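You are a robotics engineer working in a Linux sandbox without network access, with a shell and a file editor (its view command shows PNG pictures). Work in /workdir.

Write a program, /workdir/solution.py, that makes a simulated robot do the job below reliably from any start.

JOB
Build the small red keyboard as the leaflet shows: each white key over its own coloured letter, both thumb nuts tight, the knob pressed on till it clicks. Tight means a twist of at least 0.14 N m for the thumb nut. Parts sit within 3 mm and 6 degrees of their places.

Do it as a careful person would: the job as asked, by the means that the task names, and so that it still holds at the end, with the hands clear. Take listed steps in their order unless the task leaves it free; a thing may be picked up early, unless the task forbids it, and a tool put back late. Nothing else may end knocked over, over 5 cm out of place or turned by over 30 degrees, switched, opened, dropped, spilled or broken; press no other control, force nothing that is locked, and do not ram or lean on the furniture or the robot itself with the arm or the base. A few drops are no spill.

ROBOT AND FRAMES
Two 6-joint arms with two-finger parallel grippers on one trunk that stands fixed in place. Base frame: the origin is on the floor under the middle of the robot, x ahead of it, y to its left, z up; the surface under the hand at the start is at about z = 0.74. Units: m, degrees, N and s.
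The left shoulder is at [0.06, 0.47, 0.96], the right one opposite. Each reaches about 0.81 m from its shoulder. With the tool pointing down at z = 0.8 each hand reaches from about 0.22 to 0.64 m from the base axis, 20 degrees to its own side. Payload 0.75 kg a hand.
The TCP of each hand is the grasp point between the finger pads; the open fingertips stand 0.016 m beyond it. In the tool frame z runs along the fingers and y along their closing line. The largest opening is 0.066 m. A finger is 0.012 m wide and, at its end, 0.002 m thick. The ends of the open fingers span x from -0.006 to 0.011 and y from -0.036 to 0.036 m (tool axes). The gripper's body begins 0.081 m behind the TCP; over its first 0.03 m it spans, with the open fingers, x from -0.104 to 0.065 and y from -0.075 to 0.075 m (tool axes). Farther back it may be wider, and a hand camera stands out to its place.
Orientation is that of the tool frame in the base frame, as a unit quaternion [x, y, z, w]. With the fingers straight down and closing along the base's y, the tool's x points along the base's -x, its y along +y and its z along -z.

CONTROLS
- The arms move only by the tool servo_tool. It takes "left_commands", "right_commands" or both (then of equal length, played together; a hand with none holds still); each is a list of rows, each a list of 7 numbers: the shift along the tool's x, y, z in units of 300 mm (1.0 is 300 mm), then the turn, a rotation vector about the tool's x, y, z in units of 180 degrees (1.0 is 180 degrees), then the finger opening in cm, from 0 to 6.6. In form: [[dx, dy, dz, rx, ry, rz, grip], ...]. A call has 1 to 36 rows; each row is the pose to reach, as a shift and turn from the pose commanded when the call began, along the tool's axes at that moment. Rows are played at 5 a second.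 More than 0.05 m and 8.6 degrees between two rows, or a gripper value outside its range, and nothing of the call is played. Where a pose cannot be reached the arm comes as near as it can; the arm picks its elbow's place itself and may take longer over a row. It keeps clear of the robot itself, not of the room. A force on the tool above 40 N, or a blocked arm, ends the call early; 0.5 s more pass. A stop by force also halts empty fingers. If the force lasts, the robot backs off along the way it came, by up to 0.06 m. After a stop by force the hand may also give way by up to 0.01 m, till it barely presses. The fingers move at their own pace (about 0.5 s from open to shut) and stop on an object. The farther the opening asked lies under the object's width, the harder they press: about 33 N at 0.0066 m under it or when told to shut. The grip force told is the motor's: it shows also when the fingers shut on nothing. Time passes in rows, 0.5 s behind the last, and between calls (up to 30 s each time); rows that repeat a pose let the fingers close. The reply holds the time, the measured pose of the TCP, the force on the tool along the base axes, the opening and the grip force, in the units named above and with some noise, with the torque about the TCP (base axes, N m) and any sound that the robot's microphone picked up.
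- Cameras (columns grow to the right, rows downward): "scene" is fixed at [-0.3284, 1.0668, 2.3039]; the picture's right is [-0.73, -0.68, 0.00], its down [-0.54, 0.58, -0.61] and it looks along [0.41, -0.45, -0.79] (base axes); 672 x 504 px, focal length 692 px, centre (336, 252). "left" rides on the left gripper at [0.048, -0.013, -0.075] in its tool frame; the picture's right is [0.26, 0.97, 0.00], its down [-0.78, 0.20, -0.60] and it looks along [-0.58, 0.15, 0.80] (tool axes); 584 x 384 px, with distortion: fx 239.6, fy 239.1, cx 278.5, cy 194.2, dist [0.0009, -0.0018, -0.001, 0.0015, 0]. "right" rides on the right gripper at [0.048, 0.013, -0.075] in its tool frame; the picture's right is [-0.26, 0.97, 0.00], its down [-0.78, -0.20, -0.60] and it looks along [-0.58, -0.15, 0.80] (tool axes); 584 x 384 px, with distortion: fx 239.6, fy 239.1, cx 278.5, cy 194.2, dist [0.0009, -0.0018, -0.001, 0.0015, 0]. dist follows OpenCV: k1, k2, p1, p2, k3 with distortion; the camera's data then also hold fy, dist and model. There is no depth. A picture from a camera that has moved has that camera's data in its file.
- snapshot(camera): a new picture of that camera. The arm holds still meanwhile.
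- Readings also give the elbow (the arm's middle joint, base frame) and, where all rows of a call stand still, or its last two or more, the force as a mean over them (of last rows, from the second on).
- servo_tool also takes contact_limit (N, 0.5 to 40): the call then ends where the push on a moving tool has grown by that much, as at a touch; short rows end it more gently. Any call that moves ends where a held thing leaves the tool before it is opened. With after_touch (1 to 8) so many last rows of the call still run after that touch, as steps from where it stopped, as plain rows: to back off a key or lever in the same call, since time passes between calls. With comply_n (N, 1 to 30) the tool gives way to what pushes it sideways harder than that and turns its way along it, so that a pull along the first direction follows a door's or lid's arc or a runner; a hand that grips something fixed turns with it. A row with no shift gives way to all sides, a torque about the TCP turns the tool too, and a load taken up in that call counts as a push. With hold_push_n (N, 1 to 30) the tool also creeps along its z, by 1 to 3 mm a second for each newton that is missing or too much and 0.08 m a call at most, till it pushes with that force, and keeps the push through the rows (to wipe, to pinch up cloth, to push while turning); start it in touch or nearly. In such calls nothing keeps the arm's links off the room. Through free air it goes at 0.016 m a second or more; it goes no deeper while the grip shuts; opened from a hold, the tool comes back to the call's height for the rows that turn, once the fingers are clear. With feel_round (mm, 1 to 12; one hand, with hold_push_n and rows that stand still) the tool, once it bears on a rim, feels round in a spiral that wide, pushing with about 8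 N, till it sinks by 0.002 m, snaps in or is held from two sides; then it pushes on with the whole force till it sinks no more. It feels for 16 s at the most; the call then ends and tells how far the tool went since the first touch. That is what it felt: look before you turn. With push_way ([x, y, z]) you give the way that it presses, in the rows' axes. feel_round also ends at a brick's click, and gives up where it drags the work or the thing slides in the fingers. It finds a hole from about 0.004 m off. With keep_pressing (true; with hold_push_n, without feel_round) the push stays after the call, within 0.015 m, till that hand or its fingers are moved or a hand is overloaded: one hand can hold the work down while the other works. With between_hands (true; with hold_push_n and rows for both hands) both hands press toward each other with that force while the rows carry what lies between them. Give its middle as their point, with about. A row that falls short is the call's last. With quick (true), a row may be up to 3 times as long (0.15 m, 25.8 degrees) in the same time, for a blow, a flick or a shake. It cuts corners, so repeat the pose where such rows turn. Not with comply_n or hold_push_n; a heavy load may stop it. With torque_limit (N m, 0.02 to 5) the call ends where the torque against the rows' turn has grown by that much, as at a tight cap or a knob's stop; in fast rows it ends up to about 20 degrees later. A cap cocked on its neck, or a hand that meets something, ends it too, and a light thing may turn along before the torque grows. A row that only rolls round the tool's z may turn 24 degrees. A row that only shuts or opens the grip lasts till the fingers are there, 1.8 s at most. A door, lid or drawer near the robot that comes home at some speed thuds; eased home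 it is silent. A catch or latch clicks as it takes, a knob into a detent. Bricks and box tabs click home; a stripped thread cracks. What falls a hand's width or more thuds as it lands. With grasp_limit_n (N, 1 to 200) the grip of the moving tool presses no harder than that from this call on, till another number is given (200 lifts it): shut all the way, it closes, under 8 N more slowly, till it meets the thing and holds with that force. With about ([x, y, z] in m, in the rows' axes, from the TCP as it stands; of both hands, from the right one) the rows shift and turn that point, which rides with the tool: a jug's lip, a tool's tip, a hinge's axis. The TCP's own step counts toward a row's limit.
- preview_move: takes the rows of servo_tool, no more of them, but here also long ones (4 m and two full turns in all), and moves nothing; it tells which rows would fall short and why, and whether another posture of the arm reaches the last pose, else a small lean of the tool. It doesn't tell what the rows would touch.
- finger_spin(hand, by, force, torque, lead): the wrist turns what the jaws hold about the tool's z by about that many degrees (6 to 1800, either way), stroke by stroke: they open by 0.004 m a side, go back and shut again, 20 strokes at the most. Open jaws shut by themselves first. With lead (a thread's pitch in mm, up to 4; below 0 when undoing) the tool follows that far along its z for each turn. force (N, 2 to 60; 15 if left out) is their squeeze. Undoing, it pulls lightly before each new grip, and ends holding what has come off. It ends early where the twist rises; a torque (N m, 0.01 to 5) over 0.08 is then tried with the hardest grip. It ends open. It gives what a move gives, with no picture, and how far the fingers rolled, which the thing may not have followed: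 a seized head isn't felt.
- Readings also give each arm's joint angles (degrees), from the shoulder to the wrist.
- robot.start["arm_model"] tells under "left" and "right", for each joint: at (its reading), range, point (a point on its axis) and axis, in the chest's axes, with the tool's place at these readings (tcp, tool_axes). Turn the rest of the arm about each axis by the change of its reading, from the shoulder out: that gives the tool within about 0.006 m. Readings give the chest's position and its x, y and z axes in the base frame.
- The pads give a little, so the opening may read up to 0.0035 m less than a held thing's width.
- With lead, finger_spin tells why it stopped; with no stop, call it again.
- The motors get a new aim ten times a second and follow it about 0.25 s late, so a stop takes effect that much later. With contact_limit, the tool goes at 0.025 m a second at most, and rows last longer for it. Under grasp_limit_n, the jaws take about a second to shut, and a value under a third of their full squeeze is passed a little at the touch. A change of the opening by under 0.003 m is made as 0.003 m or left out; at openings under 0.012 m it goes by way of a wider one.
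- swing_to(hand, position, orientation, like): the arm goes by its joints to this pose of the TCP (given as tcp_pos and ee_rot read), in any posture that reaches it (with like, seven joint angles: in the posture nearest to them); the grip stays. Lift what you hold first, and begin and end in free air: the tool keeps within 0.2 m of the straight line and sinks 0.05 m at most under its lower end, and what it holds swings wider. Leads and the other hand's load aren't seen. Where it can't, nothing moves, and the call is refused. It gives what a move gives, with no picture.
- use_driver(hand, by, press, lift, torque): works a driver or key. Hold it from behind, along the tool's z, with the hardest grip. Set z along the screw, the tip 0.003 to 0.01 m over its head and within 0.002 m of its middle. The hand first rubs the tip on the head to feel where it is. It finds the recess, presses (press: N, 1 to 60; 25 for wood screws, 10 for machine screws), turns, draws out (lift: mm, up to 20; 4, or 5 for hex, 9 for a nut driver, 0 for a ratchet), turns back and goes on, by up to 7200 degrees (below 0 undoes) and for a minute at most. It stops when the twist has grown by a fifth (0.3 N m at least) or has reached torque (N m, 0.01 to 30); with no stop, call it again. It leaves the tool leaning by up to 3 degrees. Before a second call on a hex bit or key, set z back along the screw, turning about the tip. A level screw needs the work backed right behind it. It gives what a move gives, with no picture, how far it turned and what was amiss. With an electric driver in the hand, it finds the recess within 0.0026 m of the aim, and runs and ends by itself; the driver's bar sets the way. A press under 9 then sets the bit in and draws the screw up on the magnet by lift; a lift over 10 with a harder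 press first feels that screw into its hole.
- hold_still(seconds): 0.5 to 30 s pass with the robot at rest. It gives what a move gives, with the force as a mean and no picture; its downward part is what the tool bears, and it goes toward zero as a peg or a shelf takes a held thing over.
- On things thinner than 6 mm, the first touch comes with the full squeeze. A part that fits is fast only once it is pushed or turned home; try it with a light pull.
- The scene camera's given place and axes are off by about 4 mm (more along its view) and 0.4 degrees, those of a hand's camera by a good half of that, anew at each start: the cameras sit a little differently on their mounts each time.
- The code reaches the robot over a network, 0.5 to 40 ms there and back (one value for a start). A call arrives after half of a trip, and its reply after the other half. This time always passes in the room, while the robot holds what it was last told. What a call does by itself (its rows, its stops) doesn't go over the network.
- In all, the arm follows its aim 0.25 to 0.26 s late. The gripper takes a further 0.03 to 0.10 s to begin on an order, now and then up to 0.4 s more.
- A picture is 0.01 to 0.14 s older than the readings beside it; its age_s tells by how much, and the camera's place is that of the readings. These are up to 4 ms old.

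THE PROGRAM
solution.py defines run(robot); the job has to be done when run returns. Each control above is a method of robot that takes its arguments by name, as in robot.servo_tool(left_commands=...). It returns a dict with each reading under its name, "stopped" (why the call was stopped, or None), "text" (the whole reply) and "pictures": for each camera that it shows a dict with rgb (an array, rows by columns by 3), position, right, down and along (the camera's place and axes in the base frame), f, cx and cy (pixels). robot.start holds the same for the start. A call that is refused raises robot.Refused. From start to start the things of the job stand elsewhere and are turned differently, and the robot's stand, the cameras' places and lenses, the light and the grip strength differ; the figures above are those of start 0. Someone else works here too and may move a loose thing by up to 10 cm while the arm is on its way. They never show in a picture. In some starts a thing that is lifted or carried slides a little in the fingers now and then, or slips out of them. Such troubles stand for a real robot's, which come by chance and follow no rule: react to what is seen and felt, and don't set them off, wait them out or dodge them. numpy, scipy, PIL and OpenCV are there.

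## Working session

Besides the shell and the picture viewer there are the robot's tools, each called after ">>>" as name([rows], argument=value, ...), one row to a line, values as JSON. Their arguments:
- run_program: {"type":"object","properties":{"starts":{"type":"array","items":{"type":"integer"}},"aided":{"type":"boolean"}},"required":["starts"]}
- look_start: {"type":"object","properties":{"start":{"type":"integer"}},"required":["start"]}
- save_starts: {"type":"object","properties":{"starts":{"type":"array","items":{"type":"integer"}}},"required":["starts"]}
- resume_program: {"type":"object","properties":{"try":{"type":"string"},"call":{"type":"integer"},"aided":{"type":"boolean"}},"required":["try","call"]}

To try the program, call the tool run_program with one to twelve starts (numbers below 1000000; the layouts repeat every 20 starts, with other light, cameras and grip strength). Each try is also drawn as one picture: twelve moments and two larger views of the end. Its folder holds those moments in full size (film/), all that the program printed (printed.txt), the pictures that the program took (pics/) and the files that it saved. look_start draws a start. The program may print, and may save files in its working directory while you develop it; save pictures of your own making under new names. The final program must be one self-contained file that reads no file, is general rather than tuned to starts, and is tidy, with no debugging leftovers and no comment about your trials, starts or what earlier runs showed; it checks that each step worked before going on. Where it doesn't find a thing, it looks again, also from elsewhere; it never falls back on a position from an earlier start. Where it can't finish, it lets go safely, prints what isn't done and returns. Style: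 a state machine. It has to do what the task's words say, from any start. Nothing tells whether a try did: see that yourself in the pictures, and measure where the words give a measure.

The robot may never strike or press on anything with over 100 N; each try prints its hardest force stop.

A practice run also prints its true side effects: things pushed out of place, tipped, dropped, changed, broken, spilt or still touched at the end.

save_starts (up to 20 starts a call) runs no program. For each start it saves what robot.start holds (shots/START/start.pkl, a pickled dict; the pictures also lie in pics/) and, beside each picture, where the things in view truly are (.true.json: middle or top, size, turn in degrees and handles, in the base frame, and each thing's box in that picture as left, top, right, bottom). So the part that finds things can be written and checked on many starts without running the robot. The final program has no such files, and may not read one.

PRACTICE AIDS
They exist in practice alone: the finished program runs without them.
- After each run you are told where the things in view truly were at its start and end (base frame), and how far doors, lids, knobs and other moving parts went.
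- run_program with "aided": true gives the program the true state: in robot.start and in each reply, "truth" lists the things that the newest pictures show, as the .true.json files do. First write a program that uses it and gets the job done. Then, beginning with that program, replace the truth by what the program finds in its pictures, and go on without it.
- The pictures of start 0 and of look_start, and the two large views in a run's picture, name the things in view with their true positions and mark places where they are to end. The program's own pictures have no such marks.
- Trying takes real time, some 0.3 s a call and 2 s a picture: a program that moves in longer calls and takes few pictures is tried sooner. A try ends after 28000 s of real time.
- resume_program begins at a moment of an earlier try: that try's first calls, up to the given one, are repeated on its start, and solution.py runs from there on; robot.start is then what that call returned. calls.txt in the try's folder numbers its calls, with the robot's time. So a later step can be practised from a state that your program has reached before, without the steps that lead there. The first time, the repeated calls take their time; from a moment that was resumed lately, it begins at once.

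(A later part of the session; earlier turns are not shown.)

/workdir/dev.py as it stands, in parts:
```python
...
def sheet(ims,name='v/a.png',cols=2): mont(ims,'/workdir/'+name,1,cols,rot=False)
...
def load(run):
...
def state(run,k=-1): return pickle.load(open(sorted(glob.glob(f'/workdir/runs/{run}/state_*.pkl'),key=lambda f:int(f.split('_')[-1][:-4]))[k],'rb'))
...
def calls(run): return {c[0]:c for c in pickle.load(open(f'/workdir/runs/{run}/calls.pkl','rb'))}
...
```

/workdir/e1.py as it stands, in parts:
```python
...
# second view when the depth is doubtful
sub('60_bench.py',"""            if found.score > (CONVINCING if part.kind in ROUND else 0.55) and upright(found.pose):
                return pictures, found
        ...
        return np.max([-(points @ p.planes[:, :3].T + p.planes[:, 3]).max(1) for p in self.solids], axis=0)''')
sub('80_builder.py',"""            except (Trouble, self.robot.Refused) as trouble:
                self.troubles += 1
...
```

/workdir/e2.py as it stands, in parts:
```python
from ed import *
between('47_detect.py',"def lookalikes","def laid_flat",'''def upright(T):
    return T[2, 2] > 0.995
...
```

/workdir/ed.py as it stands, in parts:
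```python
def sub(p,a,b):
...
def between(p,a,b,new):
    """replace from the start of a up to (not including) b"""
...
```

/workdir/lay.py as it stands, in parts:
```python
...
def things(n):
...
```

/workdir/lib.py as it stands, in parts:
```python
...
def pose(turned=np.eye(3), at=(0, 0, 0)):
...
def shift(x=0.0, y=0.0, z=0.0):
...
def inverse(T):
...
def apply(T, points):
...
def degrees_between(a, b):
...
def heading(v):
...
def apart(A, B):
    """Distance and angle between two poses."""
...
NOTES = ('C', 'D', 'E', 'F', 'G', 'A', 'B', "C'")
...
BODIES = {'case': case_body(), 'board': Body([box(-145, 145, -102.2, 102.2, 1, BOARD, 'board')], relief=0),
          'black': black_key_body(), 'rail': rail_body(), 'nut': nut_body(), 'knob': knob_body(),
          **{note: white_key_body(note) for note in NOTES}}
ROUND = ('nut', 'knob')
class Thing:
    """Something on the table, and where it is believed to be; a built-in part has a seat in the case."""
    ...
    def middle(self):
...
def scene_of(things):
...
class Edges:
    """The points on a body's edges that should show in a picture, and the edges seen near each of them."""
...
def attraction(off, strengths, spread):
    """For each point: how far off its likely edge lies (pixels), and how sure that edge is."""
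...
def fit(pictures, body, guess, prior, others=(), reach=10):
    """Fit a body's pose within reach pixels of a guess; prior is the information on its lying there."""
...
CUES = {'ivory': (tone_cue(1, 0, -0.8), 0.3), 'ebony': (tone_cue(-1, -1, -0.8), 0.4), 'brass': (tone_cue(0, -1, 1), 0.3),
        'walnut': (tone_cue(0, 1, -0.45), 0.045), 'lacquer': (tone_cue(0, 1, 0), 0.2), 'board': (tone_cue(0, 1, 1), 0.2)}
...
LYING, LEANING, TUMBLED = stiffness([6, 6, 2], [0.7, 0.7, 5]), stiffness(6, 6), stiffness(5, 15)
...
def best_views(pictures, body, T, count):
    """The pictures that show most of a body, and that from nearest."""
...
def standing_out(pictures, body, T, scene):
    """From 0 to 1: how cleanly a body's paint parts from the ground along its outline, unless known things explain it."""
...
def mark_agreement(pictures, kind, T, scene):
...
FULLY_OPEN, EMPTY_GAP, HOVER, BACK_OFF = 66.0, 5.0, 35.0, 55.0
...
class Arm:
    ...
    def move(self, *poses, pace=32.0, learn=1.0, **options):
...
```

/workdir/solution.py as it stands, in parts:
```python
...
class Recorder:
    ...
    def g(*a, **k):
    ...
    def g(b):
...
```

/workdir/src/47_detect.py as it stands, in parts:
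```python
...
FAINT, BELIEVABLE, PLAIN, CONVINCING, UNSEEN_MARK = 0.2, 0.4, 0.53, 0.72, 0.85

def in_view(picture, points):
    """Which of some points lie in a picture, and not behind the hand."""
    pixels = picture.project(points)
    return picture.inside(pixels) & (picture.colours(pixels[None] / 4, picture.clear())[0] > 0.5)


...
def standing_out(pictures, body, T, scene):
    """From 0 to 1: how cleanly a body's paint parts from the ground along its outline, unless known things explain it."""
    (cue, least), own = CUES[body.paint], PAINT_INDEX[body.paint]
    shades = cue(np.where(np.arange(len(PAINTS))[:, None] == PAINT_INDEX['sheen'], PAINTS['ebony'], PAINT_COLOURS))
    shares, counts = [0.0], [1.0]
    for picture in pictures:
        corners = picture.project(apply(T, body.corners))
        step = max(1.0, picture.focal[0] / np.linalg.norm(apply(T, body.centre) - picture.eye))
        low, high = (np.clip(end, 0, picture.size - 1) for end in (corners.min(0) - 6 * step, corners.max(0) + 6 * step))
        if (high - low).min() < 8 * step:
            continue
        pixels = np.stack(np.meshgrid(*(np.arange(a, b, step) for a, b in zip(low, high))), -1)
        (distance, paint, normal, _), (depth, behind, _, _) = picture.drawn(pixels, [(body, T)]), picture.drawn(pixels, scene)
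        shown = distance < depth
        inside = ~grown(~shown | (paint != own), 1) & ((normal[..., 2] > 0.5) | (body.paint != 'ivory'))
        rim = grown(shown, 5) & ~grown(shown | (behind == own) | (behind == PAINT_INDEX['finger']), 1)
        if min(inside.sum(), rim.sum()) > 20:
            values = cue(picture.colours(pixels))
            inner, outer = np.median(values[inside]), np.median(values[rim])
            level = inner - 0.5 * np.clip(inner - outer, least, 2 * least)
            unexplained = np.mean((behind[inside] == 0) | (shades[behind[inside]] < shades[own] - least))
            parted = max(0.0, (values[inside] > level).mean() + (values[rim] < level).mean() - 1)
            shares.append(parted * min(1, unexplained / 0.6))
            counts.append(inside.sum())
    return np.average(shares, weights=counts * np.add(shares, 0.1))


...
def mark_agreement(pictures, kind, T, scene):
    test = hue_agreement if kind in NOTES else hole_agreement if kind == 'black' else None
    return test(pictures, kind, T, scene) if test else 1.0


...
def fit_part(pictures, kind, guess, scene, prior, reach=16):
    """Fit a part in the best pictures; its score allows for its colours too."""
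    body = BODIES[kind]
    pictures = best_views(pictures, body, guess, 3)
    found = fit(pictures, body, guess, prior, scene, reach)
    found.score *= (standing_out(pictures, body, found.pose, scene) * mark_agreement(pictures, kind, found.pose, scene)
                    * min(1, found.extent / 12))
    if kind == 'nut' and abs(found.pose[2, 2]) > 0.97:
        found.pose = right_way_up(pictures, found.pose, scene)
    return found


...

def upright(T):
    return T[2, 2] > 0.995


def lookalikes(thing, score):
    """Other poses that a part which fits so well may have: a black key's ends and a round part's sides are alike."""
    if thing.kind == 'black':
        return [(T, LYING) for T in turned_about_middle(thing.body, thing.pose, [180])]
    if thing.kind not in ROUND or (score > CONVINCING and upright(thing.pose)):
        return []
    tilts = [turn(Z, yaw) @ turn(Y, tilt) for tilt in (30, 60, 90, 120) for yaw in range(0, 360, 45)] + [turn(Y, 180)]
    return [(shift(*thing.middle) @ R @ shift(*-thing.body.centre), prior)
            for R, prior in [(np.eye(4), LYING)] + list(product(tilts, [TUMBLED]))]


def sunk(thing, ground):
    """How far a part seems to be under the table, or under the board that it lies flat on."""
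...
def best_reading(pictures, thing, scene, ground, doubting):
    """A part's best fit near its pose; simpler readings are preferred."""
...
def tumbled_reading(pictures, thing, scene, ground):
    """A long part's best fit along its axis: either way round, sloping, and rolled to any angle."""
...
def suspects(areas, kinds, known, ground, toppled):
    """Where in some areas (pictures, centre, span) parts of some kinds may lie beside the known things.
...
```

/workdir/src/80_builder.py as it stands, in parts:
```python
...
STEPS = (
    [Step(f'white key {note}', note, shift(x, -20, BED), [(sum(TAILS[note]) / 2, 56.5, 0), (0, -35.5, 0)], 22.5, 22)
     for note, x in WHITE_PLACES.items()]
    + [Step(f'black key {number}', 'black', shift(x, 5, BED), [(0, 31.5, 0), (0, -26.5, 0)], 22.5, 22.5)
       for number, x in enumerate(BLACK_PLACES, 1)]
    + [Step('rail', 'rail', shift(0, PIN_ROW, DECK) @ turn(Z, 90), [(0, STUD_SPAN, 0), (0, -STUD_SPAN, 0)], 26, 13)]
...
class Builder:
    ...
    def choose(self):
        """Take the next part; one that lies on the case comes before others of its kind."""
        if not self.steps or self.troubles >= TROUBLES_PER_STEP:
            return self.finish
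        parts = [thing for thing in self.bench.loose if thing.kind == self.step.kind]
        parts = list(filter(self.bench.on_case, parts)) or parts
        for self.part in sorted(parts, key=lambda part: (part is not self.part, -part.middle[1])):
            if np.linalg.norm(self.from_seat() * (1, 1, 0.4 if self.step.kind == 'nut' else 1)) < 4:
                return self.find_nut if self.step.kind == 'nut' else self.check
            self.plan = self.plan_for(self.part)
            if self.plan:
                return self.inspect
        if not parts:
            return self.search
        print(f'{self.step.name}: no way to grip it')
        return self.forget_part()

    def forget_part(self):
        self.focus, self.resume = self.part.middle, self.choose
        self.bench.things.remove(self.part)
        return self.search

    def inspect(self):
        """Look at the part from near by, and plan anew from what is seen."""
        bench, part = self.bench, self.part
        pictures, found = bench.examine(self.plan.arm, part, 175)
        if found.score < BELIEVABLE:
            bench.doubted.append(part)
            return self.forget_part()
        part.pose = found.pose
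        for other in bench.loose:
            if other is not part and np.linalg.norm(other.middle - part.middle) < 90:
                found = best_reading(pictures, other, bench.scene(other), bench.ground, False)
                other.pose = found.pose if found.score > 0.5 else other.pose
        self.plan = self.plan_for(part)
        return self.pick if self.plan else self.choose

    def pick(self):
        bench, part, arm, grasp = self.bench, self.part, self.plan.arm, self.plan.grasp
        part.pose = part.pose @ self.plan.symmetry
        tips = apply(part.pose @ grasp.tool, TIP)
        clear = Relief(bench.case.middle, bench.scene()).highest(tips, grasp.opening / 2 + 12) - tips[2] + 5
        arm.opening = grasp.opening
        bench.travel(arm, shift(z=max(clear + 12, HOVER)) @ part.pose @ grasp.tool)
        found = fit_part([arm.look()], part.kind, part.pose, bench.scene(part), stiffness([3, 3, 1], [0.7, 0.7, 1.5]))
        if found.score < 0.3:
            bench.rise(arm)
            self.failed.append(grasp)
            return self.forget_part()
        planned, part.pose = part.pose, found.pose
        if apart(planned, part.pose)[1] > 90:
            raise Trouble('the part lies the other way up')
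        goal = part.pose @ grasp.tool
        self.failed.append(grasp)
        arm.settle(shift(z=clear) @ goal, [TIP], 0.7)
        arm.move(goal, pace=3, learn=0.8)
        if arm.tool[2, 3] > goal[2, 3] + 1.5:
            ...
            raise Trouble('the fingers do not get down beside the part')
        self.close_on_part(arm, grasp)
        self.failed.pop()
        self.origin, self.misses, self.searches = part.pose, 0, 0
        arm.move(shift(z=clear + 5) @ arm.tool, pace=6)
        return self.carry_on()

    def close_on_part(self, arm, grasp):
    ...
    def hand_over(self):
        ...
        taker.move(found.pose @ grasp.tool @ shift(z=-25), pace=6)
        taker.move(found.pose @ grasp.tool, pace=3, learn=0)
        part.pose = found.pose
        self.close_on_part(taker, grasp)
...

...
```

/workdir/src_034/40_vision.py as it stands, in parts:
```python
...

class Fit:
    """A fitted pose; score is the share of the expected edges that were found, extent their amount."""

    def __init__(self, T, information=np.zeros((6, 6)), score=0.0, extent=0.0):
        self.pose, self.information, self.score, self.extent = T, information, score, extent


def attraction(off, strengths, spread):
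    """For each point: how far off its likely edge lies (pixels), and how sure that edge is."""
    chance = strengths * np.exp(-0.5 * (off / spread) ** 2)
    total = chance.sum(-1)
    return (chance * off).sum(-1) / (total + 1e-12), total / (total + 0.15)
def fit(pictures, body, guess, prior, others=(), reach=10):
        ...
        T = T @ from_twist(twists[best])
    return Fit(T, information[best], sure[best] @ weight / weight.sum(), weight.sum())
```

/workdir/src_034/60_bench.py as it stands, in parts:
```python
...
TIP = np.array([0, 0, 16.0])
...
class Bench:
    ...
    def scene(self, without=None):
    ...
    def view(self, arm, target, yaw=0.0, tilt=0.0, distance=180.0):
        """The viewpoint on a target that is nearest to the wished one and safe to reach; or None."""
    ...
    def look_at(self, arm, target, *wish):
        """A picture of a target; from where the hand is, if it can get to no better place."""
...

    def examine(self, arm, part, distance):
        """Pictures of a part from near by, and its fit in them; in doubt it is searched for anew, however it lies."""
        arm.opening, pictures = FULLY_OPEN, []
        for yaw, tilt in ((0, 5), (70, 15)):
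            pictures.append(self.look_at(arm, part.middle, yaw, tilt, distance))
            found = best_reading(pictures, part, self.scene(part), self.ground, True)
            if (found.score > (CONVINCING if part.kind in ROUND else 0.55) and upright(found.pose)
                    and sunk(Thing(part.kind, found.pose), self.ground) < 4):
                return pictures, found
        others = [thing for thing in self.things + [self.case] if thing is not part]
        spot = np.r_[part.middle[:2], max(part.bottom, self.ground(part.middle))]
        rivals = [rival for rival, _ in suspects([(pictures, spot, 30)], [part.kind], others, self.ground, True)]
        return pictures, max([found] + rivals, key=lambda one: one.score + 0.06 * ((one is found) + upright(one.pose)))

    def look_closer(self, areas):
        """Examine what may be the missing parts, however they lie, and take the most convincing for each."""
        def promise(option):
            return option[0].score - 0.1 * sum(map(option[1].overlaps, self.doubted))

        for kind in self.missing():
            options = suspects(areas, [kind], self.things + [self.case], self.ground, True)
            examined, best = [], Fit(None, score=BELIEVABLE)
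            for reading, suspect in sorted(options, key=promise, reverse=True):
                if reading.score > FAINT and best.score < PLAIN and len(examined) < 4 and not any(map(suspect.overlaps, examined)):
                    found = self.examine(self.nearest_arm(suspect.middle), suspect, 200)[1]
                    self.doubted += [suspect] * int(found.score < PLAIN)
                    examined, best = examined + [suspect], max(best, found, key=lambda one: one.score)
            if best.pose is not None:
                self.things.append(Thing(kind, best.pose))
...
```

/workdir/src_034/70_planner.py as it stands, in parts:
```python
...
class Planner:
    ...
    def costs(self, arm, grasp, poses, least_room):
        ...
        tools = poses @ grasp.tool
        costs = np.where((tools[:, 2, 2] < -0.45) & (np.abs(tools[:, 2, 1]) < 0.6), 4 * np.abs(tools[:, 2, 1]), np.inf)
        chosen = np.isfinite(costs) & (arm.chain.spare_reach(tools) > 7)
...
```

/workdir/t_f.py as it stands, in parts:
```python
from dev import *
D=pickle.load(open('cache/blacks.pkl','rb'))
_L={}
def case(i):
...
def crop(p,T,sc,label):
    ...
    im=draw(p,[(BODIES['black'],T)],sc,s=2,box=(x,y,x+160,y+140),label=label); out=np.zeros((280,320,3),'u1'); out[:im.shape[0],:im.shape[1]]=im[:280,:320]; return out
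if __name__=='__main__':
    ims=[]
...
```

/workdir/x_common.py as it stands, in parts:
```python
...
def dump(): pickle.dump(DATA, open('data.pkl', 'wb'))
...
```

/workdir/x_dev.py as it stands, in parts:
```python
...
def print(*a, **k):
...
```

```bash
cd /workdir; export OMP_NUM_THREADS=1 OPENBLAS_NUM_THREADS=1; sleep 100; cat > t_i.py <<'E'
from dev import *
D=pickle.load(open('cache/blacks.pkl','rb')); R={}
for k in (0,1): R.update(pickle.load(open('cache/bl%d.pkl'%k,'rb')))
def parted(p):
    cue,least=CUES['ebony']; v=cue(p['rgb'].astype('f4')); i,o=v[p['inside']],v[p['rim']]
    inner,outer=np.median(i),np.median(o); level=inner-0.5*np.clip(inner-outer,least,2*least)
    return max(0,(i>level).mean()+(o<level).mean()-1)
def avg(k,f):
    s=np.r_[0,[f(p)*min(1,p['new']/0.6) for p in k['parts']]]; c=np.r_[1,[p['inside'].sum() for p in k['parts']]]
    return np.average(s,weights=c*(s+0.1))
def correct(i,k):
    t=D[i]['true']; th=Thing('black',k['T'])
    return bool(t) and t['centre'][2]<0.7715 and np.linalg.norm(np.array(t['centre'])*1000-th.middle)<9 and abs(degrees_between(k['T'][:3,2],Z)-t['tilt'])<9
def report(score,verbose=True):
    T=[];G=[];K=[]
    for i,r in R.items():
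        ks=[k for k in r['keep'] if not k['overlap'] or correct(i,k)]
        if not ks: continue
        sc=[score(k)*min(1,k['extent']/12)*np.clip(1.5-k['sunk']/12,0,1) for k in ks]; c=[correct(i,k) for k in ks]
        if any(c): T.append((round(max(s for s,x in zip(sc,c) if x),2),round(max([s for s,x in zip(sc,c) if not x]+[0]),2),i))
        else: k=ks[int(np.argmax(sc))]; (K if r['on_case'] else G).append((round(max(sc),2),i,round(k['edges'],2),int(degrees_between(k['T'][:3,2],Z))))
    f=lambda A:' '.join(str(tuple(map(float,a))).replace('.0,',',').replace('.0)',')').replace(' ','') for a in A)
    print(' true',f(sorted(T)[:12])); print(' ghost',f(sorted(G,reverse=True)[:9])); print(' case',f(sorted(K,reverse=True)[:9]))
if __name__=='__main__':
    print(len(R))
    print('now'); report(lambda k:k['edges']*avg(k,parted)*k['mark'])
    print('sqrt'); report(lambda k:k['edges']*avg(k,lambda p:parted(p)**0.5)*k['mark'])
    print('edges'); report(lambda k:k['edges']*avg(k,lambda p:1))
E
python t_i.py
```

```text
81
now
 true (0.13,0.15,71) (0.24,0.23,39) (0.31,0.3,117) (0.34,0.34,75) (0.35,0.35,27) (0.45,0.45,0) (0.53,0.4,69) (0.55,0.45,76) (0.56,0.41,68) (0.58,0.19,24) (0.58,0.51,59) (0.58,0.58,20)
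 ghost (0.4,78,0.63,119) (0.39,137,0.64,100) (0.36,133,0.63,100) (0.35,74,0.59,89) (0.35,72,0.67,88) (0.31,92,0.53,101) (0.3,19,0.74,176) (0.29,82,0.52,101) (0.27,131,0.54,152)
 case (0.39,26,0.74,164) (0.28,81,0.73,11) (0.16,44,0.69,179) (0.08,48,0.63,179) (0.04,135,0.61,1) (0.03,97,0.53,178) (0.01,9,0.65,3) (0,103,0.69,176) (0,42,0.4,179)
sqrt
 true (0.17,0.21,71) (0.39,0.29,39) (0.4,0.4,117) (0.43,0.44,75) (0.48,0.48,27) (0.56,0.56,0) (0.59,0.54,59) (0.6,0.45,69) (0.63,0.32,24) (0.63,0.52,76) (0.64,0.49,68) (0.65,0.53,64)
 ghost (0.47,78,0.66,88) (0.46,137,0.64,100) (0.45,72,0.67,88) (0.44,133,0.63,100) (0.44,19,0.74,176) (0.42,74,0.63,89) (0.39,119,0.66,179) (0.38,92,0.53,101) (0.37,11,0.66,167)
 case (0.45,26,0.74,164) (0.36,81,0.73,11) (0.21,44,0.69,179) (0.16,135,0.61,1) (0.11,97,0.53,178) (0.09,48,0.63,179) (0.09,9,0.65,3) (0.04,103,0.69,176) (0.02,42,0.4,179)
edges
 true (0.41,0.42,71) (0.66,0.67,75) (0.72,0.67,59) (0.73,0.73,76) (0.75,0.67,68) (0.77,0.76,27) (0.78,0.59,39) (0.78,0.62,117) (0.78,0.68,73) (0.79,0.6,69) (0.79,0.72,116) (0.8,0.63,24)
 ghost (0.74,19,0.74,176) (0.67,136,0.67,2) (0.67,119,0.67,178) (0.67,72,0.67,88) (0.66,137,0.66,89) (0.66,78,0.66,88) (0.66,11,0.66,167) (0.63,133,0.63,100) (0.63,74,0.63,89)
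 case (0.77,9,0.77,177) (0.74,135,0.74,177) (0.74,37,0.74,178) (0.7,103,0.7,176) (0.7,26,0.7,178) (0.53,97,0.53,178) (0.47,81,0.73,11) (0.4,42,0.4,179) (0.32,44,0.69,179)
```

```bash
cd /workdir; export OMP_NUM_THREADS=1 OPENBLAS_NUM_THREADS=1; cat > t_j.py <<'E'
from t_i import *
import t_f
ims=[]
for i in map(int,sys.argv[1:]):
    o,P,known,ground=t_f.case(i)
    k=max([k for k in R[i]['keep'] if not k['overlap']],key=lambda k:k['edges']*avg(k,lambda p:parted(p)**0.5)*k['mark'])
    ims+=[t_f.crop(p,k['T'],scene_of(known),i) for p in P]; print(i,Thing('black',k['T']).middle,apply(inverse(P[0].case.pose),Thing('black',k['T']).middle),[round(p['new'],2) for p in k['parts']])
sheet(ims,cols=4)
E
python t_j.py 78 137 72 74 19 26 119 81
```

```text
78 [423.63 151.1  749.11] [135.57 -11.52   7.17] [np.float64(1.0), np.float64(1.0)]
137 [441.59 137.95 760.31] [139.01  33.72  20.23] [np.float64(1.0), np.float64(1.0)]
72 [476.44 152.12 750.77] [138.12  41.41   8.85] [np.float64(1.0), np.float64(1.0)]
74 [385.63 149.26 775.89] [135.5  -49.41  34.  ] [np.float64(1.0), np.float64(1.0)]
19 [437.21 111.24 767.98] [161.61  27.53  27.89] [np.float64(1.0), np.float64(1.0)]
26 [437.67 196.68 790.38] [28.56  1.83 50.12] [np.float64(0.43), np.float64(0.56)]
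119 [472.38  31.37 751.15] [155.25  21.98  10.6 ] [np.float64(1.0), np.float64(1.0)]
81 [421.58 258.41 800.86] [28.39 -6.97 59.05] [np.float64(0.34), np.float64(0.43)]
```

View /workdir/v/a.png

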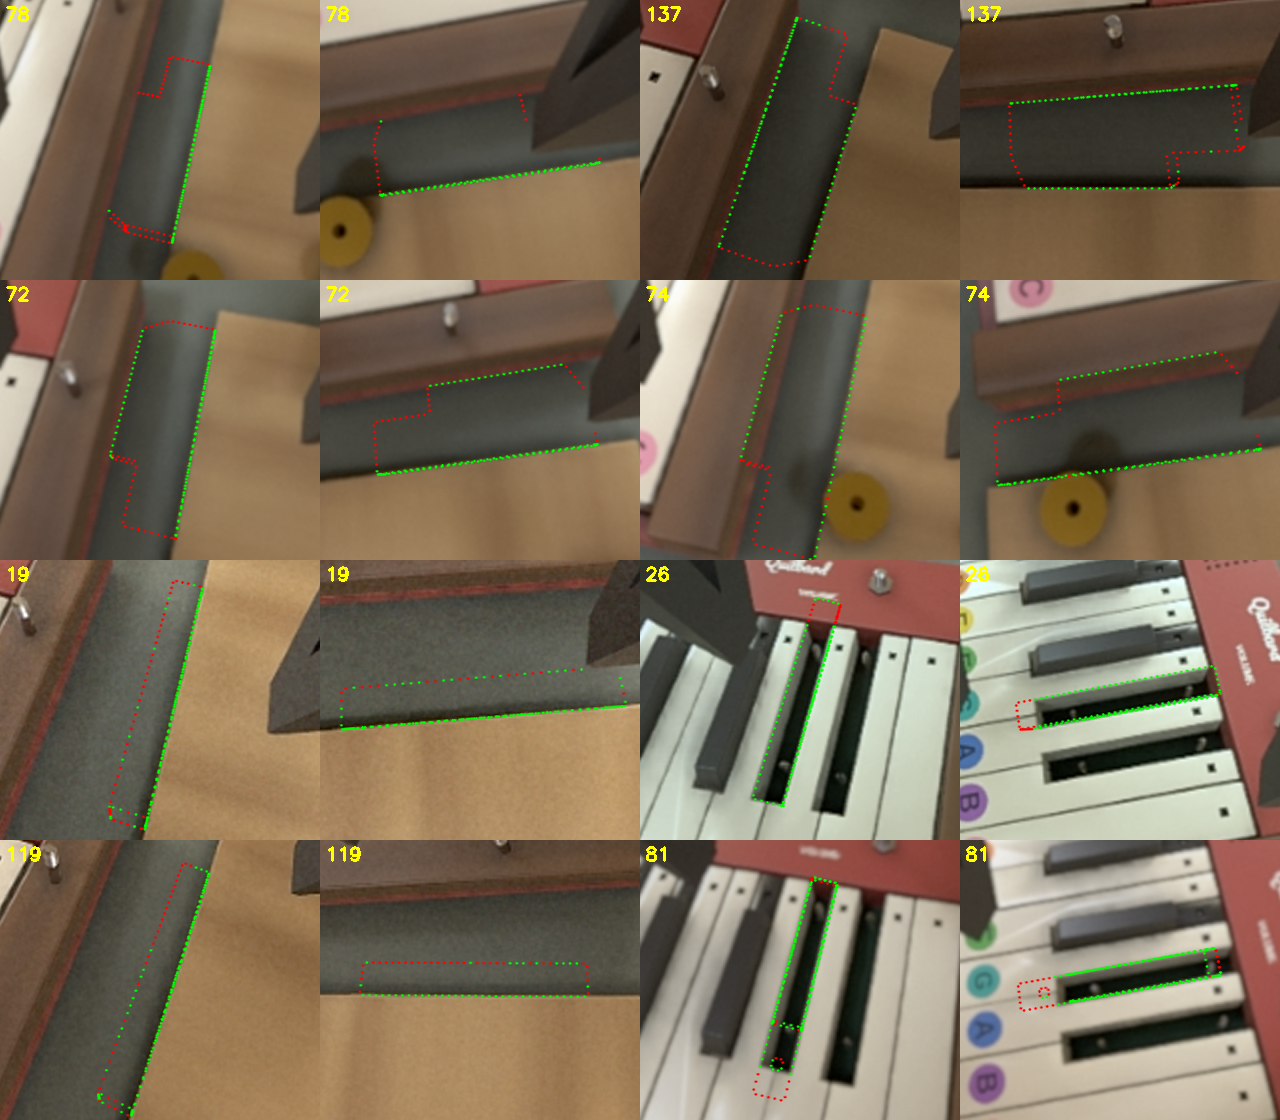

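```bash
cd /workdir; export OMP_NUM_THREADS=1 OPENBLAS_NUM_THREADS=1; cat > t_j.py <<'E'
from t_i import *
import t_f
body=BODIES['black']
if not os.path.exists('cache/ends.pkl'):
    E={}
    for i in R:
        o,P,known,ground=t_f.case(i); known=[k for k in known if k.seat is not None or k.kind!='black' or np.linalg.norm(k.middle-o['got'])>12]; sc=scene_of(known)
        for j,k in enumerate(R[i]['keep']):
            a=b=1e-6
            for p in P:
                e=Edges(p,body,k['T'],sc,3)
                if len(e.points):
                    w=e.weight*(np.abs(body.directions[e.index,1])<0.7); a+=w@attraction(e.places,e.strengths,0.8)[1]; b+=w.sum()
            E[i,j]=(a/b,b)
    pickle.dump(E,open('cache/ends.pkl','wb'))
E=pickle.load(open('cache/ends.pkl','rb'))
for (i,j),e in E.items(): R[i]['keep'][j]['ends']=e[0]
print('ends'); report(lambda k:k['ends']*(k['edges']>0.55)*avg(k,lambda p:1))
print('mix'); report(lambda k:k['edges']*avg(k,lambda p:parted(p)**0.5)*(k['mark'] if abs(k['T'][2,2])>0.5 else 1)*min(1,k['ends']/0.65))
print('mix2'); report(lambda k:k['edges']*avg(k,lambda p:parted(p)**0.35)*(k['mark'] if abs(k['T'][2,2])>0.5 else 1)*min(1,k['ends']/0.7))
E
python t_j.py
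```

```text
ends
 true (0.23,0,71) (0.67,0.79,76) (0.7,0.61,75) (0.72,0.72,68) (0.75,0.56,59) (0.76,0.56,117) (0.76,0.67,116) (0.79,0.59,128) (0.8,0.58,63) (0.81,0.63,39) (0.81,0.65,61) (0.81,0.71,73)
 ghost (0.6,19,0.74,176) (0.57,136,0.59,177) (0.55,119,0.67,178) (0.52,11,0.59,167) (0.48,7,0.56,174) (0.48,1,0.58,160) (0.43,12,0.56,15) (0.42,133,0.56,162) (0.39,72,0.64,178)
 case (0.46,26,0.67,171) (0.45,9,0.65,3) (0.39,135,0.74,177) (0.32,103,0.65,2) (0.32,37,0.7,177) (0.3,81,0.77,168) (0.29,44,0.69,179) (0.11,48,0.63,179) (0,97,0.53,178)
mix
 true (0.17,0.12,71) (0.46,0.28,39) (0.47,0.34,117) (0.51,0.49,75) (0.57,0.56,27) (0.63,0.52,76) (0.64,0.49,68) (0.65,0.66,0) (0.69,0.51,116) (0.7,0.38,69) (0.7,0.52,59) (0.71,0.61,73)
 ghost (0.4,19,0.74,176) (0.32,119,0.67,178) (0.31,11,0.64,94) (0.26,3,0.45,89) (0.25,136,0.59,177) (0.25,133,0.56,162) (0.24,137,0.67,89) (0.24,7,0.57,173) (0.23,1,0.58,160)
 case (0.34,26,0.74,164) (0.26,81,0.73,11) (0.2,44,0.69,179) (0.08,135,0.61,1) (0.08,48,0.63,179) (0.06,97,0.53,178) (0.06,9,0.65,3) (0.02,103,0.65,2) (0.01,42,0.4,179)
mix2
 true (0.17,0.13,71) (0.54,0.3,39) (0.55,0.34,117) (0.55,0.49,75) (0.62,0.61,27) (0.64,0.55,76) (0.67,0.52,68) (0.7,0.49,59) (0.7,0.7,0) (0.72,0.51,116) (0.73,0.37,69) (0.73,0.63,73)
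 ghost (0.41,19,0.74,176) (0.34,119,0.67,178) (0.33,11,0.64,94) (0.28,136,0.59,177) (0.28,3,0.45,89) (0.25,133,0.56,162) (0.25,7,0.57,173) (0.24,137,0.67,89) (0.24,1,0.58,160)
 case (0.33,26,0.74,164) (0.26,81,0.73,11) (0.2,44,0.69,179) (0.11,135,0.74,177) (0.1,9,0.65,3) (0.09,97,0.53,178) (0.08,48,0.63,179) (0.04,103,0.65,2) (0.02,42,0.4,179)
```

```bash
cd /workdir; export OMP_NUM_THREADS=1 OPENBLAS_NUM_THREADS=1; python - <<'E'
from ed import *
between('40_vision.py','class Fit:','def attraction(','''class Fit:
    """A fitted pose; score is the share of the expected edges that were found, extent their amount.

    Ends is that share among the edges that run across the body's y.
    """

    def __init__(self, T, information=np.zeros((6, 6)), score=0.0, extent=0.0, ends=0.0):
        self.pose, self.information, self.score, self.extent, self.ends = T, information, score, extent, ends


''')
sub('40_vision.py',"""    return Fit(T, information[best], sure[best] @ weight / weight.sum(), weight.sum())
""","""    crosswise = weight * np.concatenate([np.abs(body.directions[view.index, 1]) < 0.7 for view in views]) + 1e-9
    return Fit(T, information[best], np.average(sure[best], weights=weight), weight.sum(), np.average(sure[best], weights=crosswise))
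""")
sub('47_detect.py',"""            shares.append(parted * min(1, unexplained / 0.6))
""","""            shares.append(parted ** (0.4 if body.paint == 'ebony' else 1) * min(1, unexplained / 0.6))
""")
sub('47_detect.py',"""    test = hue_agreement if kind in NOTES else hole_agreement if kind == 'black' else None
""","""    test = hue_agreement if kind in NOTES else hole_agreement if kind == 'black' and not on_its_side(T) else None
""")
sub('47_detect.py',"""def upright(T):
    return T[2, 2] > 0.995


""","")
sub('47_detect.py',"""def in_view(""","""def upright(T):
    return T[2, 2] > 0.995


def on_its_side(T):
    return abs(T[2, 2]) < 0.5


def in_view(""")
sub('47_detect.py',"""its score allows for its colours too.\"\"\"""","""its score allows for its colours too. A dark gap differs from a black key in its ends.\"\"\"""")
sub('47_detect.py',"""                    * min(1, found.extent / 12))
""","""                    * min(1, found.extent / 12, found.ends / 0.72 if kind == 'black' else 1))
""")
sub('47_detect.py',"""    \"\"\"Other poses that a part which fits so well may have: a black key's ends and a round part's sides are alike.\"\"\"
    if thing.kind == 'black':
""","""    \"\"\"Other poses that a part which fits so well may have: a key's ends and a round part's sides can look alike.\"\"\"
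    if thing.kind == 'black' or (thing.kind in NOTES and on_its_side(thing.pose)):
""")
between('60_bench.py','    def examine(','    def look_closer(','''    def examine(self, arm, part, distance):
        """Pictures of a part from near by, and its fit in them; in doubt it is searched for anew, however it lies."""
        def read():
            return best_reading(pictures, part, scene, self.ground, True)

        def beyond_doubt():
            return (found.score > (CONVINCING if part.kind in ROUND else 0.58) and upright(found.pose)
                    and sunk(Thing(part.kind, found.pose), self.ground) < 4)

        arm.opening, scene = FULLY_OPEN, self.scene(part)
        pictures = [self.look_at(arm, part.middle, 0, 5, distance)]
        found = read()
        if not beyond_doubt():
            top = found.pose[:3, 2]
            wishes = [(heading(top), -15), (heading(-top), -15)] if on_its_side(found.pose) else [(70, 15)]
            pictures += [self.look_at(arm, part.middle, *wish, distance) for wish in wishes]
            found = read()
        if beyond_doubt():
            return pictures, found
        others = [thing for thing in self.things + [self.case] if thing is not part]
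        spot = np.r_[part.middle[:2], max(part.bottom, self.ground(part.middle))]
        readings = [found] + [rival for rival, _ in suspects([(pictures, spot, 30)], [part.kind], others, self.ground, True)]
        best = max(readings, key=lambda one: one.score)
        if part.kind not in ROUND and best.score < 0.65:
            readings.append(tumbled_reading(pictures, Thing(part.kind, best.pose), scene, self.ground))
        return pictures, max(readings, key=lambda one: one.score + 0.06 * ((one is found) + upright(one.pose)))

''')
sub('70_planner.py',"(np.abs(tools[:, 2, 1]) < 0.6)","(np.abs(tools[:, 2, 1]) < 0.75)")
sub('80_builder.py',"""        taker.move(found.pose @ grasp.tool, pace=3, learn=0)
""","""        taker.move(found.pose @ grasp.tool @ shift(z=2 * self.misses), pace=3, learn=0)
""")
E
cat > t_g.py <<'E'
from t_f import *
for i in map(int,sys.argv[1:]):
    o,P,known,ground=case(i); sc=scene_of(known); t0=time.time()
    op=suspects([(P,np.r_[o['got'][:2],ground(o['got'])],30)],['black'],known,ground,True); t1=time.time()
    if not op: print(i,'none'); continue
    f,t=op[0]; f2=tumbled_reading(P,t,sc,ground); best=max(f,f2,key=lambda x:x.score); t=Thing('black',best.pose); tr=o['true']
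    print(i,'%.2f -> %.2f'%(f.score,f2.score),t.middle,'t%.0f'%degrees_between(t.pose[:3,2],Z),tr and (np.array(tr['centre'])*1000-t.middle,tr['tilt']),'%.0f+%.0f s'%(t1-t0,time.time()-t1))
    if best.score>0.4:
        B=state(o['run'])[0].bench; B.things=known[:-1]+[t]; B.case=known[-1]; t1=time.time()
        pl=Planner(B,t,STEPS[10].seat,[]).best()
        print('    plan',pl and (pl.arm.side,round(pl.cost,1),apply(pl.grasp.tool,TIP),'y_z %.2f'%(t.pose@pl.grasp.tool)[2,1],'z_z %.2f'%(t.pose@pl.grasp.tool)[2,2],pl.grasp.opening,'handover' if pl.onward else 'rest' if pl.rest is not None else 'direct'),'%.0f s'%(time.time()-t1))
E
python -c "import dev"; python t_g.py 5 27 75 117 130 19 78 > cache/g0.txt & python t_g.py 73 76 39 26 17 120 > cache/g1.txt; wait; cat cache/g?.txt; cat t_det2.py; ls cache | tr '\n' ' '
```

```text
5 0.63 -> 0.63 [365.36 -79.74 751.56] t89 (array([-0.36, -0.26,  0.44]), 90) 13+8 s
    plan ('right', np.float64(6.4), array([  2.2, -24. ,  15.5]), 'y_z 0.01', 'z_z -1.00', 45, 'handover') 4 s
27 0.60 -> 0.60 [463.28  61.13 751.48] t90 (array([4.72, 1.87, 0.52]), 90) 8+8 s
    plan ('left', np.float64(8.4), array([ -2.2, -24. ,  15.5]), 'y_z 0.00', 'z_z -1.00', 39, 'handover') 2 s
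75 0.52 -> 0.52 [373.42  27.9  753.96] t90 (array([ 3.58, -1.9 , -1.96]), 90) 14+8 s
    plan ('right', np.float64(5.9), array([-2.2, 30. , 10. ]), 'y_z 0.01', 'z_z -1.00', 34, 'handover') 4 s
117 0.52 -> 0.52 [354.06 -14.29 751.73] t105 (array([ 0.94, -1.71,  0.27]), 100) 17+7 s
    plan ('left', np.float64(6.5), array([ 2.2, 30. , 10. ]), 'y_z 0.25', 'z_z -0.96', 34, 'handover') 4 s
130 0.48 -> 0.76 [327.89  10.86 759.51] t45 (array([-2.89,  1.14,  1.49]), 46) 16+7 s
    plan ('left', np.float64(2.8), array([ 0. , -8. , 16.5]), 'y_z 0.71', 'z_z -0.70', 25.4, 'direct') 0 s
19 0.42 -> 0.42 [472.18 110.37 760.92] t177 None 27+8 s
    plan ('left', np.float64(7.3), array([  0. , -24. ,  14.5]), 'y_z 0.01', 'z_z -1.00', 25.4, 'handover') 5 s
78 0.19 -> 0.19 [426.8  151.35 745.36] t89 None 8+7 s
73 0.18 -> 0.73 [377.31  32.36 760.03] t66 (array([ 3.69, -2.36, -1.03]), 63) 11+8 s
    plan ('right', np.float64(7.2), array([-0.7, 30. , 10. ]), 'y_z 0.40', 'z_z -0.89', 34, 'handover') 4 s
76 0.60 -> 0.60 [375.59  -6.77 772.44] t17 (array([ 2.41, -2.23, -1.44]), 21) 11+8 s
    plan ('left', np.float64(1.5), array([  0. , -24. ,  16.5]), 'y_z 0.22', 'z_z -0.95', 25.4, 'direct') 0 s
39 0.50 -> 0.50 [334.14  59.19 749.79] t89 (array([4.86, 0.81, 0.21]), 91) 14+8 s
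    plan ('right', np.float64(5.4), array([ -2.2, -24. ,  15.5]), 'y_z 0.01', 'z_z -1.00', 45, 'handover') 4 s
26 none
17 none
120 none
from dev import *
def names(t):
    n=t['name']
    return n
for f in sys.argv[1:]:
    B,areas,true=pickle.load(open(f,'rb')); old=list(B.things); boards=B.boards
    B.things=[]; B.boards=[]; B.doubted=[]; t=time.process_time()
    B.take_stock(areas); t1=time.process_time()-t; B.boards=boards
    case=[t for t in true if 'case' in t['name']]
    out=[]
    for th in B.things:
        o=min(old,key=lambda o:np.linalg.norm(o.middle-th.middle)+100*(o.kind!=th.kind)); d=np.linalg.norm(o.middle-th.middle)
        a=apart(o.pose,th.pose)[1] if th.kind not in ROUND+('rail',) else degrees_between(o.pose[:3,2],th.pose[:3,2])
        if d>3 or a>5 or o.kind!=th.kind: out.append('%s d%.0f a%.0f'%(th.kind,d,a))
    miss=B.missing(); s=''
    t=time.process_time()
    for kind in dict.fromkeys(miss):
        known=B.things+[B.case]; op=suspects(areas,[kind],known,B.ground,True); ex=[]
        for sc,su in op:
            if sc<FAINT or any(map(su.overlaps,known+[e for _,e in ex])): continue
            ex.append((sc,su))
        near=lambda su:min(np.linalg.norm(np.array(q['centre'])[:2]*1000-su.middle[:2]) for q in true)
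        s+='\n     %s x%d: '%(kind,miss.count(kind))+' '.join('%.2f(%.0f,t%.0f)'%(sc,near(su),degrees_between(su.pose[:3,2],Z)) for sc,su in ex[:6])
    print(os.path.basename(f)[:-4],'%.0fs %.0fs'%(t1,time.process_time()-t),len(B.things),'old',len(old),out,s,flush=True)
029_start100.pkl 029_start101.pkl 029_start105.pkl 029_start106.pkl 029_start108.pkl 029_start109.pkl 029_start112.pkl 029_start113.pkl 029_start115.pkl 029_start116.pkl 029_start117.pkl 029_start119.pkl 030_start120.pkl 030_start122.pkl 030_start123.pkl 030_start124.pkl 030_start127.pkl 030_start128.pkl 030_start131.pkl 030_start134.pkl 031_start140.pkl 031_start142.pkl 031_start143.pkl 031_start144.pkl 031_start147.pkl 031_start152.pkl 031_start154.pkl 031_start158.pkl 032_start163.pkl 032_start165.pkl 032_start166.pkl 032_start168.pkl 032_start169.pkl 032_start171.pkl 032_start172.pkl 032_start174.pkl 032_start175.pkl 032_start176.pkl 032_start178.pkl 032_start179.pkl bl0.pkl bl1.pkl blacks.pkl ends.pkl g0.txt g1.txt h0.txt h1.txt nuts.pkl un0.pkl un1.pkl 
```

```bash
cd /workdir; export OMP_NUM_THREADS=1 OPENBLAS_NUM_THREADS=1; python - <<'E'
from ed import *
sub('80_builder.py',"""        self.focus, self.resume = self.part.middle, self.choose
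        self.bench.things.remove(self.part)
""","""        self.focus, self.resume = self.part.middle, self.choose
        self.bench.things.remove(self.part)
        self.bench.doubted.append(self.part)
""")
sub('80_builder.py',"""            bench.doubted.append(part)
            return self.forget_part()
""","""            return self.forget_part()
""")
sub('80_builder.py',"""        self.close_on_part(arm, grasp)
        self.failed.pop()
        self.origin, self.misses, self.searches = part.pose, 0, 0
""","""        self.resume = self.forget_part
        self.close_on_part(arm, grasp)
        self.failed.pop()
        self.resume, self.origin, self.misses, self.searches = self.choose, part.pose, 0, 0
""")
E
cat > t_det3.py <<'E'
from dev import *
for f in sys.argv[1:]:
    B,areas,true=pickle.load(open(f,'rb')); old=list(B.things); boards=B.boards; t=time.process_time()
    B.boards=[]; s=''
    for kind,n in (('nut',2),('black',5)):
        known=[t for t in old if t.kind not in (kind,'black')]+[B.case]; ex=[]
        for r,th in suspects(areas,[kind]*n,known,B.ground,False):
            if not any(map(th.overlaps,[e for _,e in ex])): ex.append((r,th))
        for r,th in ex[:n+1]:
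            o=min([o for o in old if o.kind==kind],key=lambda o:np.linalg.norm(o.middle-th.middle)); d=np.linalg.norm(o.middle-th.middle)
            a=apart(o.pose,th.pose)[1] if kind=='black' else degrees_between(o.pose[:3,2],th.pose[:3,2])
            s+=' %.2f'%r.score+('(ghost)' if d>20 else '(d%.0f a%.0f)'%(d,a) if d>4 or a>8 else '')
        s+=' |'
    print(os.path.basename(f)[9:-4],'%.0fs'%(time.process_time()-t),s,flush=True)
E
python -c "import dev"; F=(cache/029*.pkl cache/032*.pkl); (timeout 575 python t_det3.py ${F[@]:0:12} > cache/g0.txt &  timeout 575 python t_det3.py ${F[@]:12:12} > cache/g1.txt; wait); cat cache/g?.txt
```

```text
100 26s  0.82 0.75 0.15(ghost) | 0.74 0.73 0.69 0.69 0.68(ghost) 0.28(d7 a0) |
101 32s  0.76 0.66 0.22(ghost) | 0.68 0.67 0.63 0.62 0.60 0.20(ghost) |
105 40s  0.74 0.67 0.15(ghost) | 0.75 0.73 0.72 0.72 0.65 0.34(ghost) |
106 21s  0.78 0.72 0.12(ghost) | 0.69 0.64 0.58 0.55 0.53 0.09(ghost) |
108 39s  0.85 0.69 0.16(ghost) | 0.78 0.75 0.71 0.65 0.65 0.25(ghost) |
109 37s  0.69 0.39(d3 a134) 0.20(ghost) | 0.76 0.74 0.70 0.66 0.61 0.47(ghost) |
112 21s  0.76 0.62(d3 a180) 0.20(ghost) | 0.76 0.76 0.72 0.69 0.67 0.31(ghost) |
113 22s  0.77 0.75 0.16(ghost) | 0.73 0.72 0.72 0.69 0.64 0.25(ghost) |
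115 33s  0.81 0.76 0.10(ghost) | 0.77 0.73 0.72 0.72 0.69 0.24(ghost) |
116 41s  0.76 0.55 0.21(ghost) | 0.77 0.75 0.75 0.72 0.71 0.48(ghost) |
117 43s  0.82 0.81 0.18(ghost) | 0.78 0.74 0.74 0.73 0.61 0.49(ghost) |
119 37s  0.81 0.77 0.17(ghost) | 0.69 0.68 0.68 0.63 0.59 0.46(ghost) |
163 33s  0.77 0.65 0.10(ghost) | 0.78 0.76 0.74 0.72 0.69 0.22(ghost) |
165 28s  0.77 0.68 0.11(ghost) | 0.73 0.73 0.70 0.66 0.55 0.31(ghost) |
166 33s  0.80 0.75 0.20(ghost) | 0.78 0.73 0.67 0.65(ghost) 0.61 0.14(ghost) |
168 24s  0.83 0.71 0.13(ghost) | 0.76 0.73 0.70 0.65 0.64 0.12(ghost) |
169 42s  0.75 0.40(d5 a124) 0.22(ghost) | 0.77 0.74 0.73 0.71 0.66 0.51(ghost) |
171 30s  0.70 0.69 0.20(ghost) | 0.75 0.71 0.65 0.62 0.58 0.21(ghost) |
172 39s  0.75 0.62(d3 a180) 0.27(ghost) | 0.76 0.74 0.71 0.69 0.65 0.36(ghost) |
174 40s  0.75 0.74 0.24(ghost) | 0.71 0.71 0.68 0.67 0.66 0.27(ghost) |
175 36s  0.79 0.74 0.18(ghost) | 0.76 0.72 0.70 0.65 0.65 0.29(ghost) |
176 41s  0.76 0.67 0.28(ghost) | 0.77 0.74 0.73 0.63 0.62 0.38(ghost) |
178 20s  0.77 0.76 0.12(ghost) | 0.75 0.73 0.71 0.66 0.59 0.25(ghost) |
179 34s  0.79 0.79 0.19(ghost) | 0.72 0.62 0.56 0.56 0.52 0.31(ghost) |
```

```bash
cd /workdir; export OMP_NUM_THREADS=1 OPENBLAS_NUM_THREADS=1; cat > t_det4.py <<'E'
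from dev import *
from t_f import crop
import lib
ims=[]
for a in sys.argv[2:]:
    f,rank=a.split(':'); f,=glob.glob('cache/0*%s.pkl'%f)
    B,areas,true=pickle.load(open(f,'rb')); old=list(B.things); B.boards=[]
    known=[t for t in old if t.kind!='black']+[B.case]; ex=[]
    for r,th in suspects(areas,['black']*5,known,B.ground,False):
        if not any(map(th.overlaps,[e for _,e in ex])): ex.append((r,th))
    r,th=ex[int(rank)]; sc=scene_of(known); P=best_views([p for a in areas for p in a[0]],th.body,th.pose,3); g=fit(P,th.body,th.pose,LYING,sc,5)
    print(a,'%.2f'%r.score,th.middle,'true d %.0f'%min(np.linalg.norm(np.array(q['centre'])*1000-th.middle) for q in true),'edges %.2f ends %.2f out %.2f mark %.2f'%(g.score,g.ends,standing_out(P,th.body,th.pose,sc)**2.5,mark_agreement(P,'black',th.pose,sc)))
    ims+=[crop(p,th.pose,sc,a) for p in P[:2]]
pickle.dump(ims,open('cache/im%s.pkl'%sys.argv[1],'wb'))
E
python t_det4.py 0 100:4 166:3 179:4 106:4 & python t_det4.py 1 169:5 117:5 116:5 119:5; wait; python -c "
from dev import *
sheet(sum([pickle.load(open('cache/im%d.pkl'%i,'rb')) for i in (0,1)],[]),cols=4)"
```

```text
100:4 0.68 [361.97 -99.29 763.17] true d 1 edges 0.76 ends 0.74 out 0.75 mark 1.00
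166:3 0.65 [492.71  53.32 760.53] true d 3 edges 0.75 ends 0.77 out 0.70 mark 1.00
179:4 0.52 [419.18 655.88 762.57] true d 1 edges 0.67 ends 0.59 out 0.87 mark 1.00
106:4 0.53 [410.23 571.16 760.58] true d 4 edges 0.64 ends 0.62 out 0.85 mark 1.00
169:5 0.51 [254.73 -24.06 762.66] true d 188 edges 0.74 ends 0.66 out 0.54 mark 0.85
117:5 0.49 [186.94   2.8  761.94] true d 99 edges 0.72 ends 0.62 out 0.76 mark 0.86
116:5 0.48 [248.83  20.99 764.4 ] true d 156 edges 0.71 ends 0.66 out 0.47 mark 0.85
119:5 0.46 [198.87 -54.57 762.2 ] true d 114 edges 0.74 ends 0.65 out 0.51 mark 0.85
```

View /workdir/v/a.png

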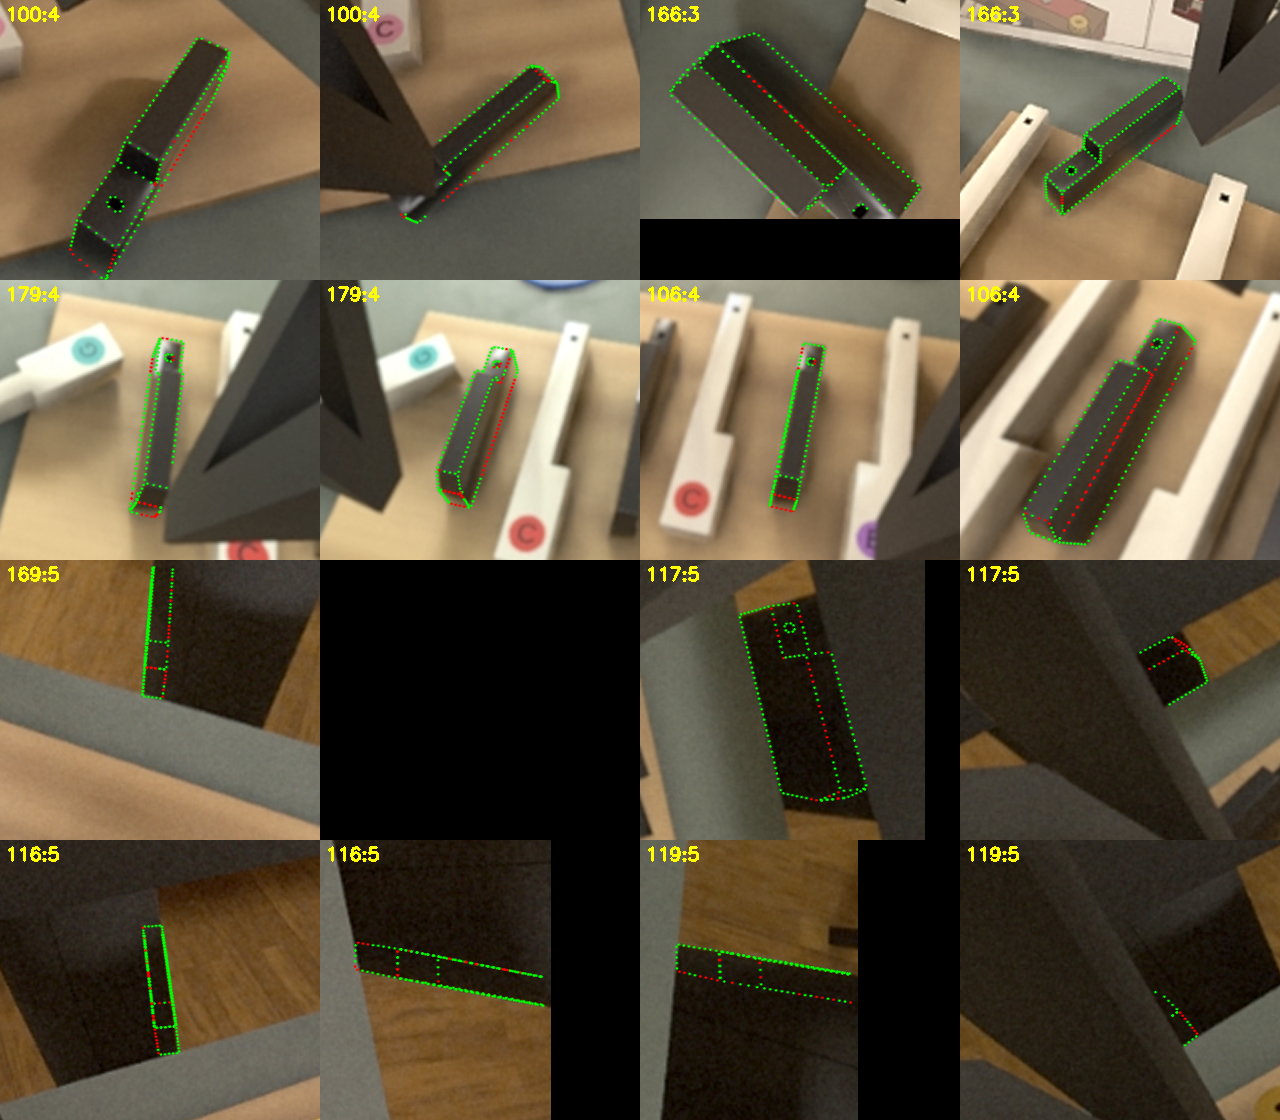

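```bash
cd /workdir; export OMP_NUM_THREADS=1 OPENBLAS_NUM_THREADS=1; python - <<'E'
from dev import *
rows={}
for run in sorted(glob.glob('runs/03[0-4]*')):
    if not os.path.exists(run+'/calls.pkl'): continue
    C=calls(run[5:]); case=None; lo=(9,''); hi=0
    for n,c in C.items():
        for t in c[4].get('truth',[]):
            if 'case' in t['name']: case=case or t
            elif ('key' in t['name'] or 'nut' in t['name'] or 'rail' in t['name']) and t['centre'][2]<0.78:
                lo=min(lo,(t['centre'][0],t['name'])); hi=max(hi,t['centre'][0])
    if case: rows.setdefault(int(run.split('start')[1])%20,[]).append((round(case['centre'][0]*1000),round(lo[0]*1000-case['centre'][0]*1000),round(hi*1000-case['centre'][0]*1000)))
for k in sorted(rows): print(k,rows[k])
E
```

```text
0 [(418, -56, 140), (418, -56, 139), (418, -56, 138), (418, -56, 138)]
1 [(373, -70, 135), (373, -71, 135)]
2 [(439, -95, 59), (439, -74, 58), (439, -75, 58), (439, -100, 60)]
3 [(376, -87, 74), (376, -85, 74), (376, -85, 74), (376, -85, 74)]
4 [(445, -106, 62), (445, -107, 62), (445, -106, 62), (445, -106, 62)]
5 [(456, -121, 46), (456, -125, 46)]
6 [(393, -97, 101), (393, -98, 102)]
7 [(406, -104, 81), (406, -104, 81), (406, -104, 81)]
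8 [(370, -68, 103), (370, -69, 139), (370, -68, 103)]
9 [(470, -115, 44), (470, -102, 43)]
10 [(412, -109, 78)]
11 [(419, -122, 72), (419, -121, 72), (419, -121, 72)]
12 [(410, -117, 83), (410, -116, 83), (410, -117, 84)]
13 [(463, -111, 51)]
14 [(413, -129, 68), (413, -126, 67), (413, -128, 67), (412, -129, 69)]
15 [(450, -102, 32), (450, -102, 43)]
16 [(430, -79, 104), (430, -78, 97)]
17 [(357, -82, 46)]
18 [(462, -103, 61), (462, -104, 62), (462, -107, 61)]
19 [(411, -105, 61), (411, -104, 63)]
```

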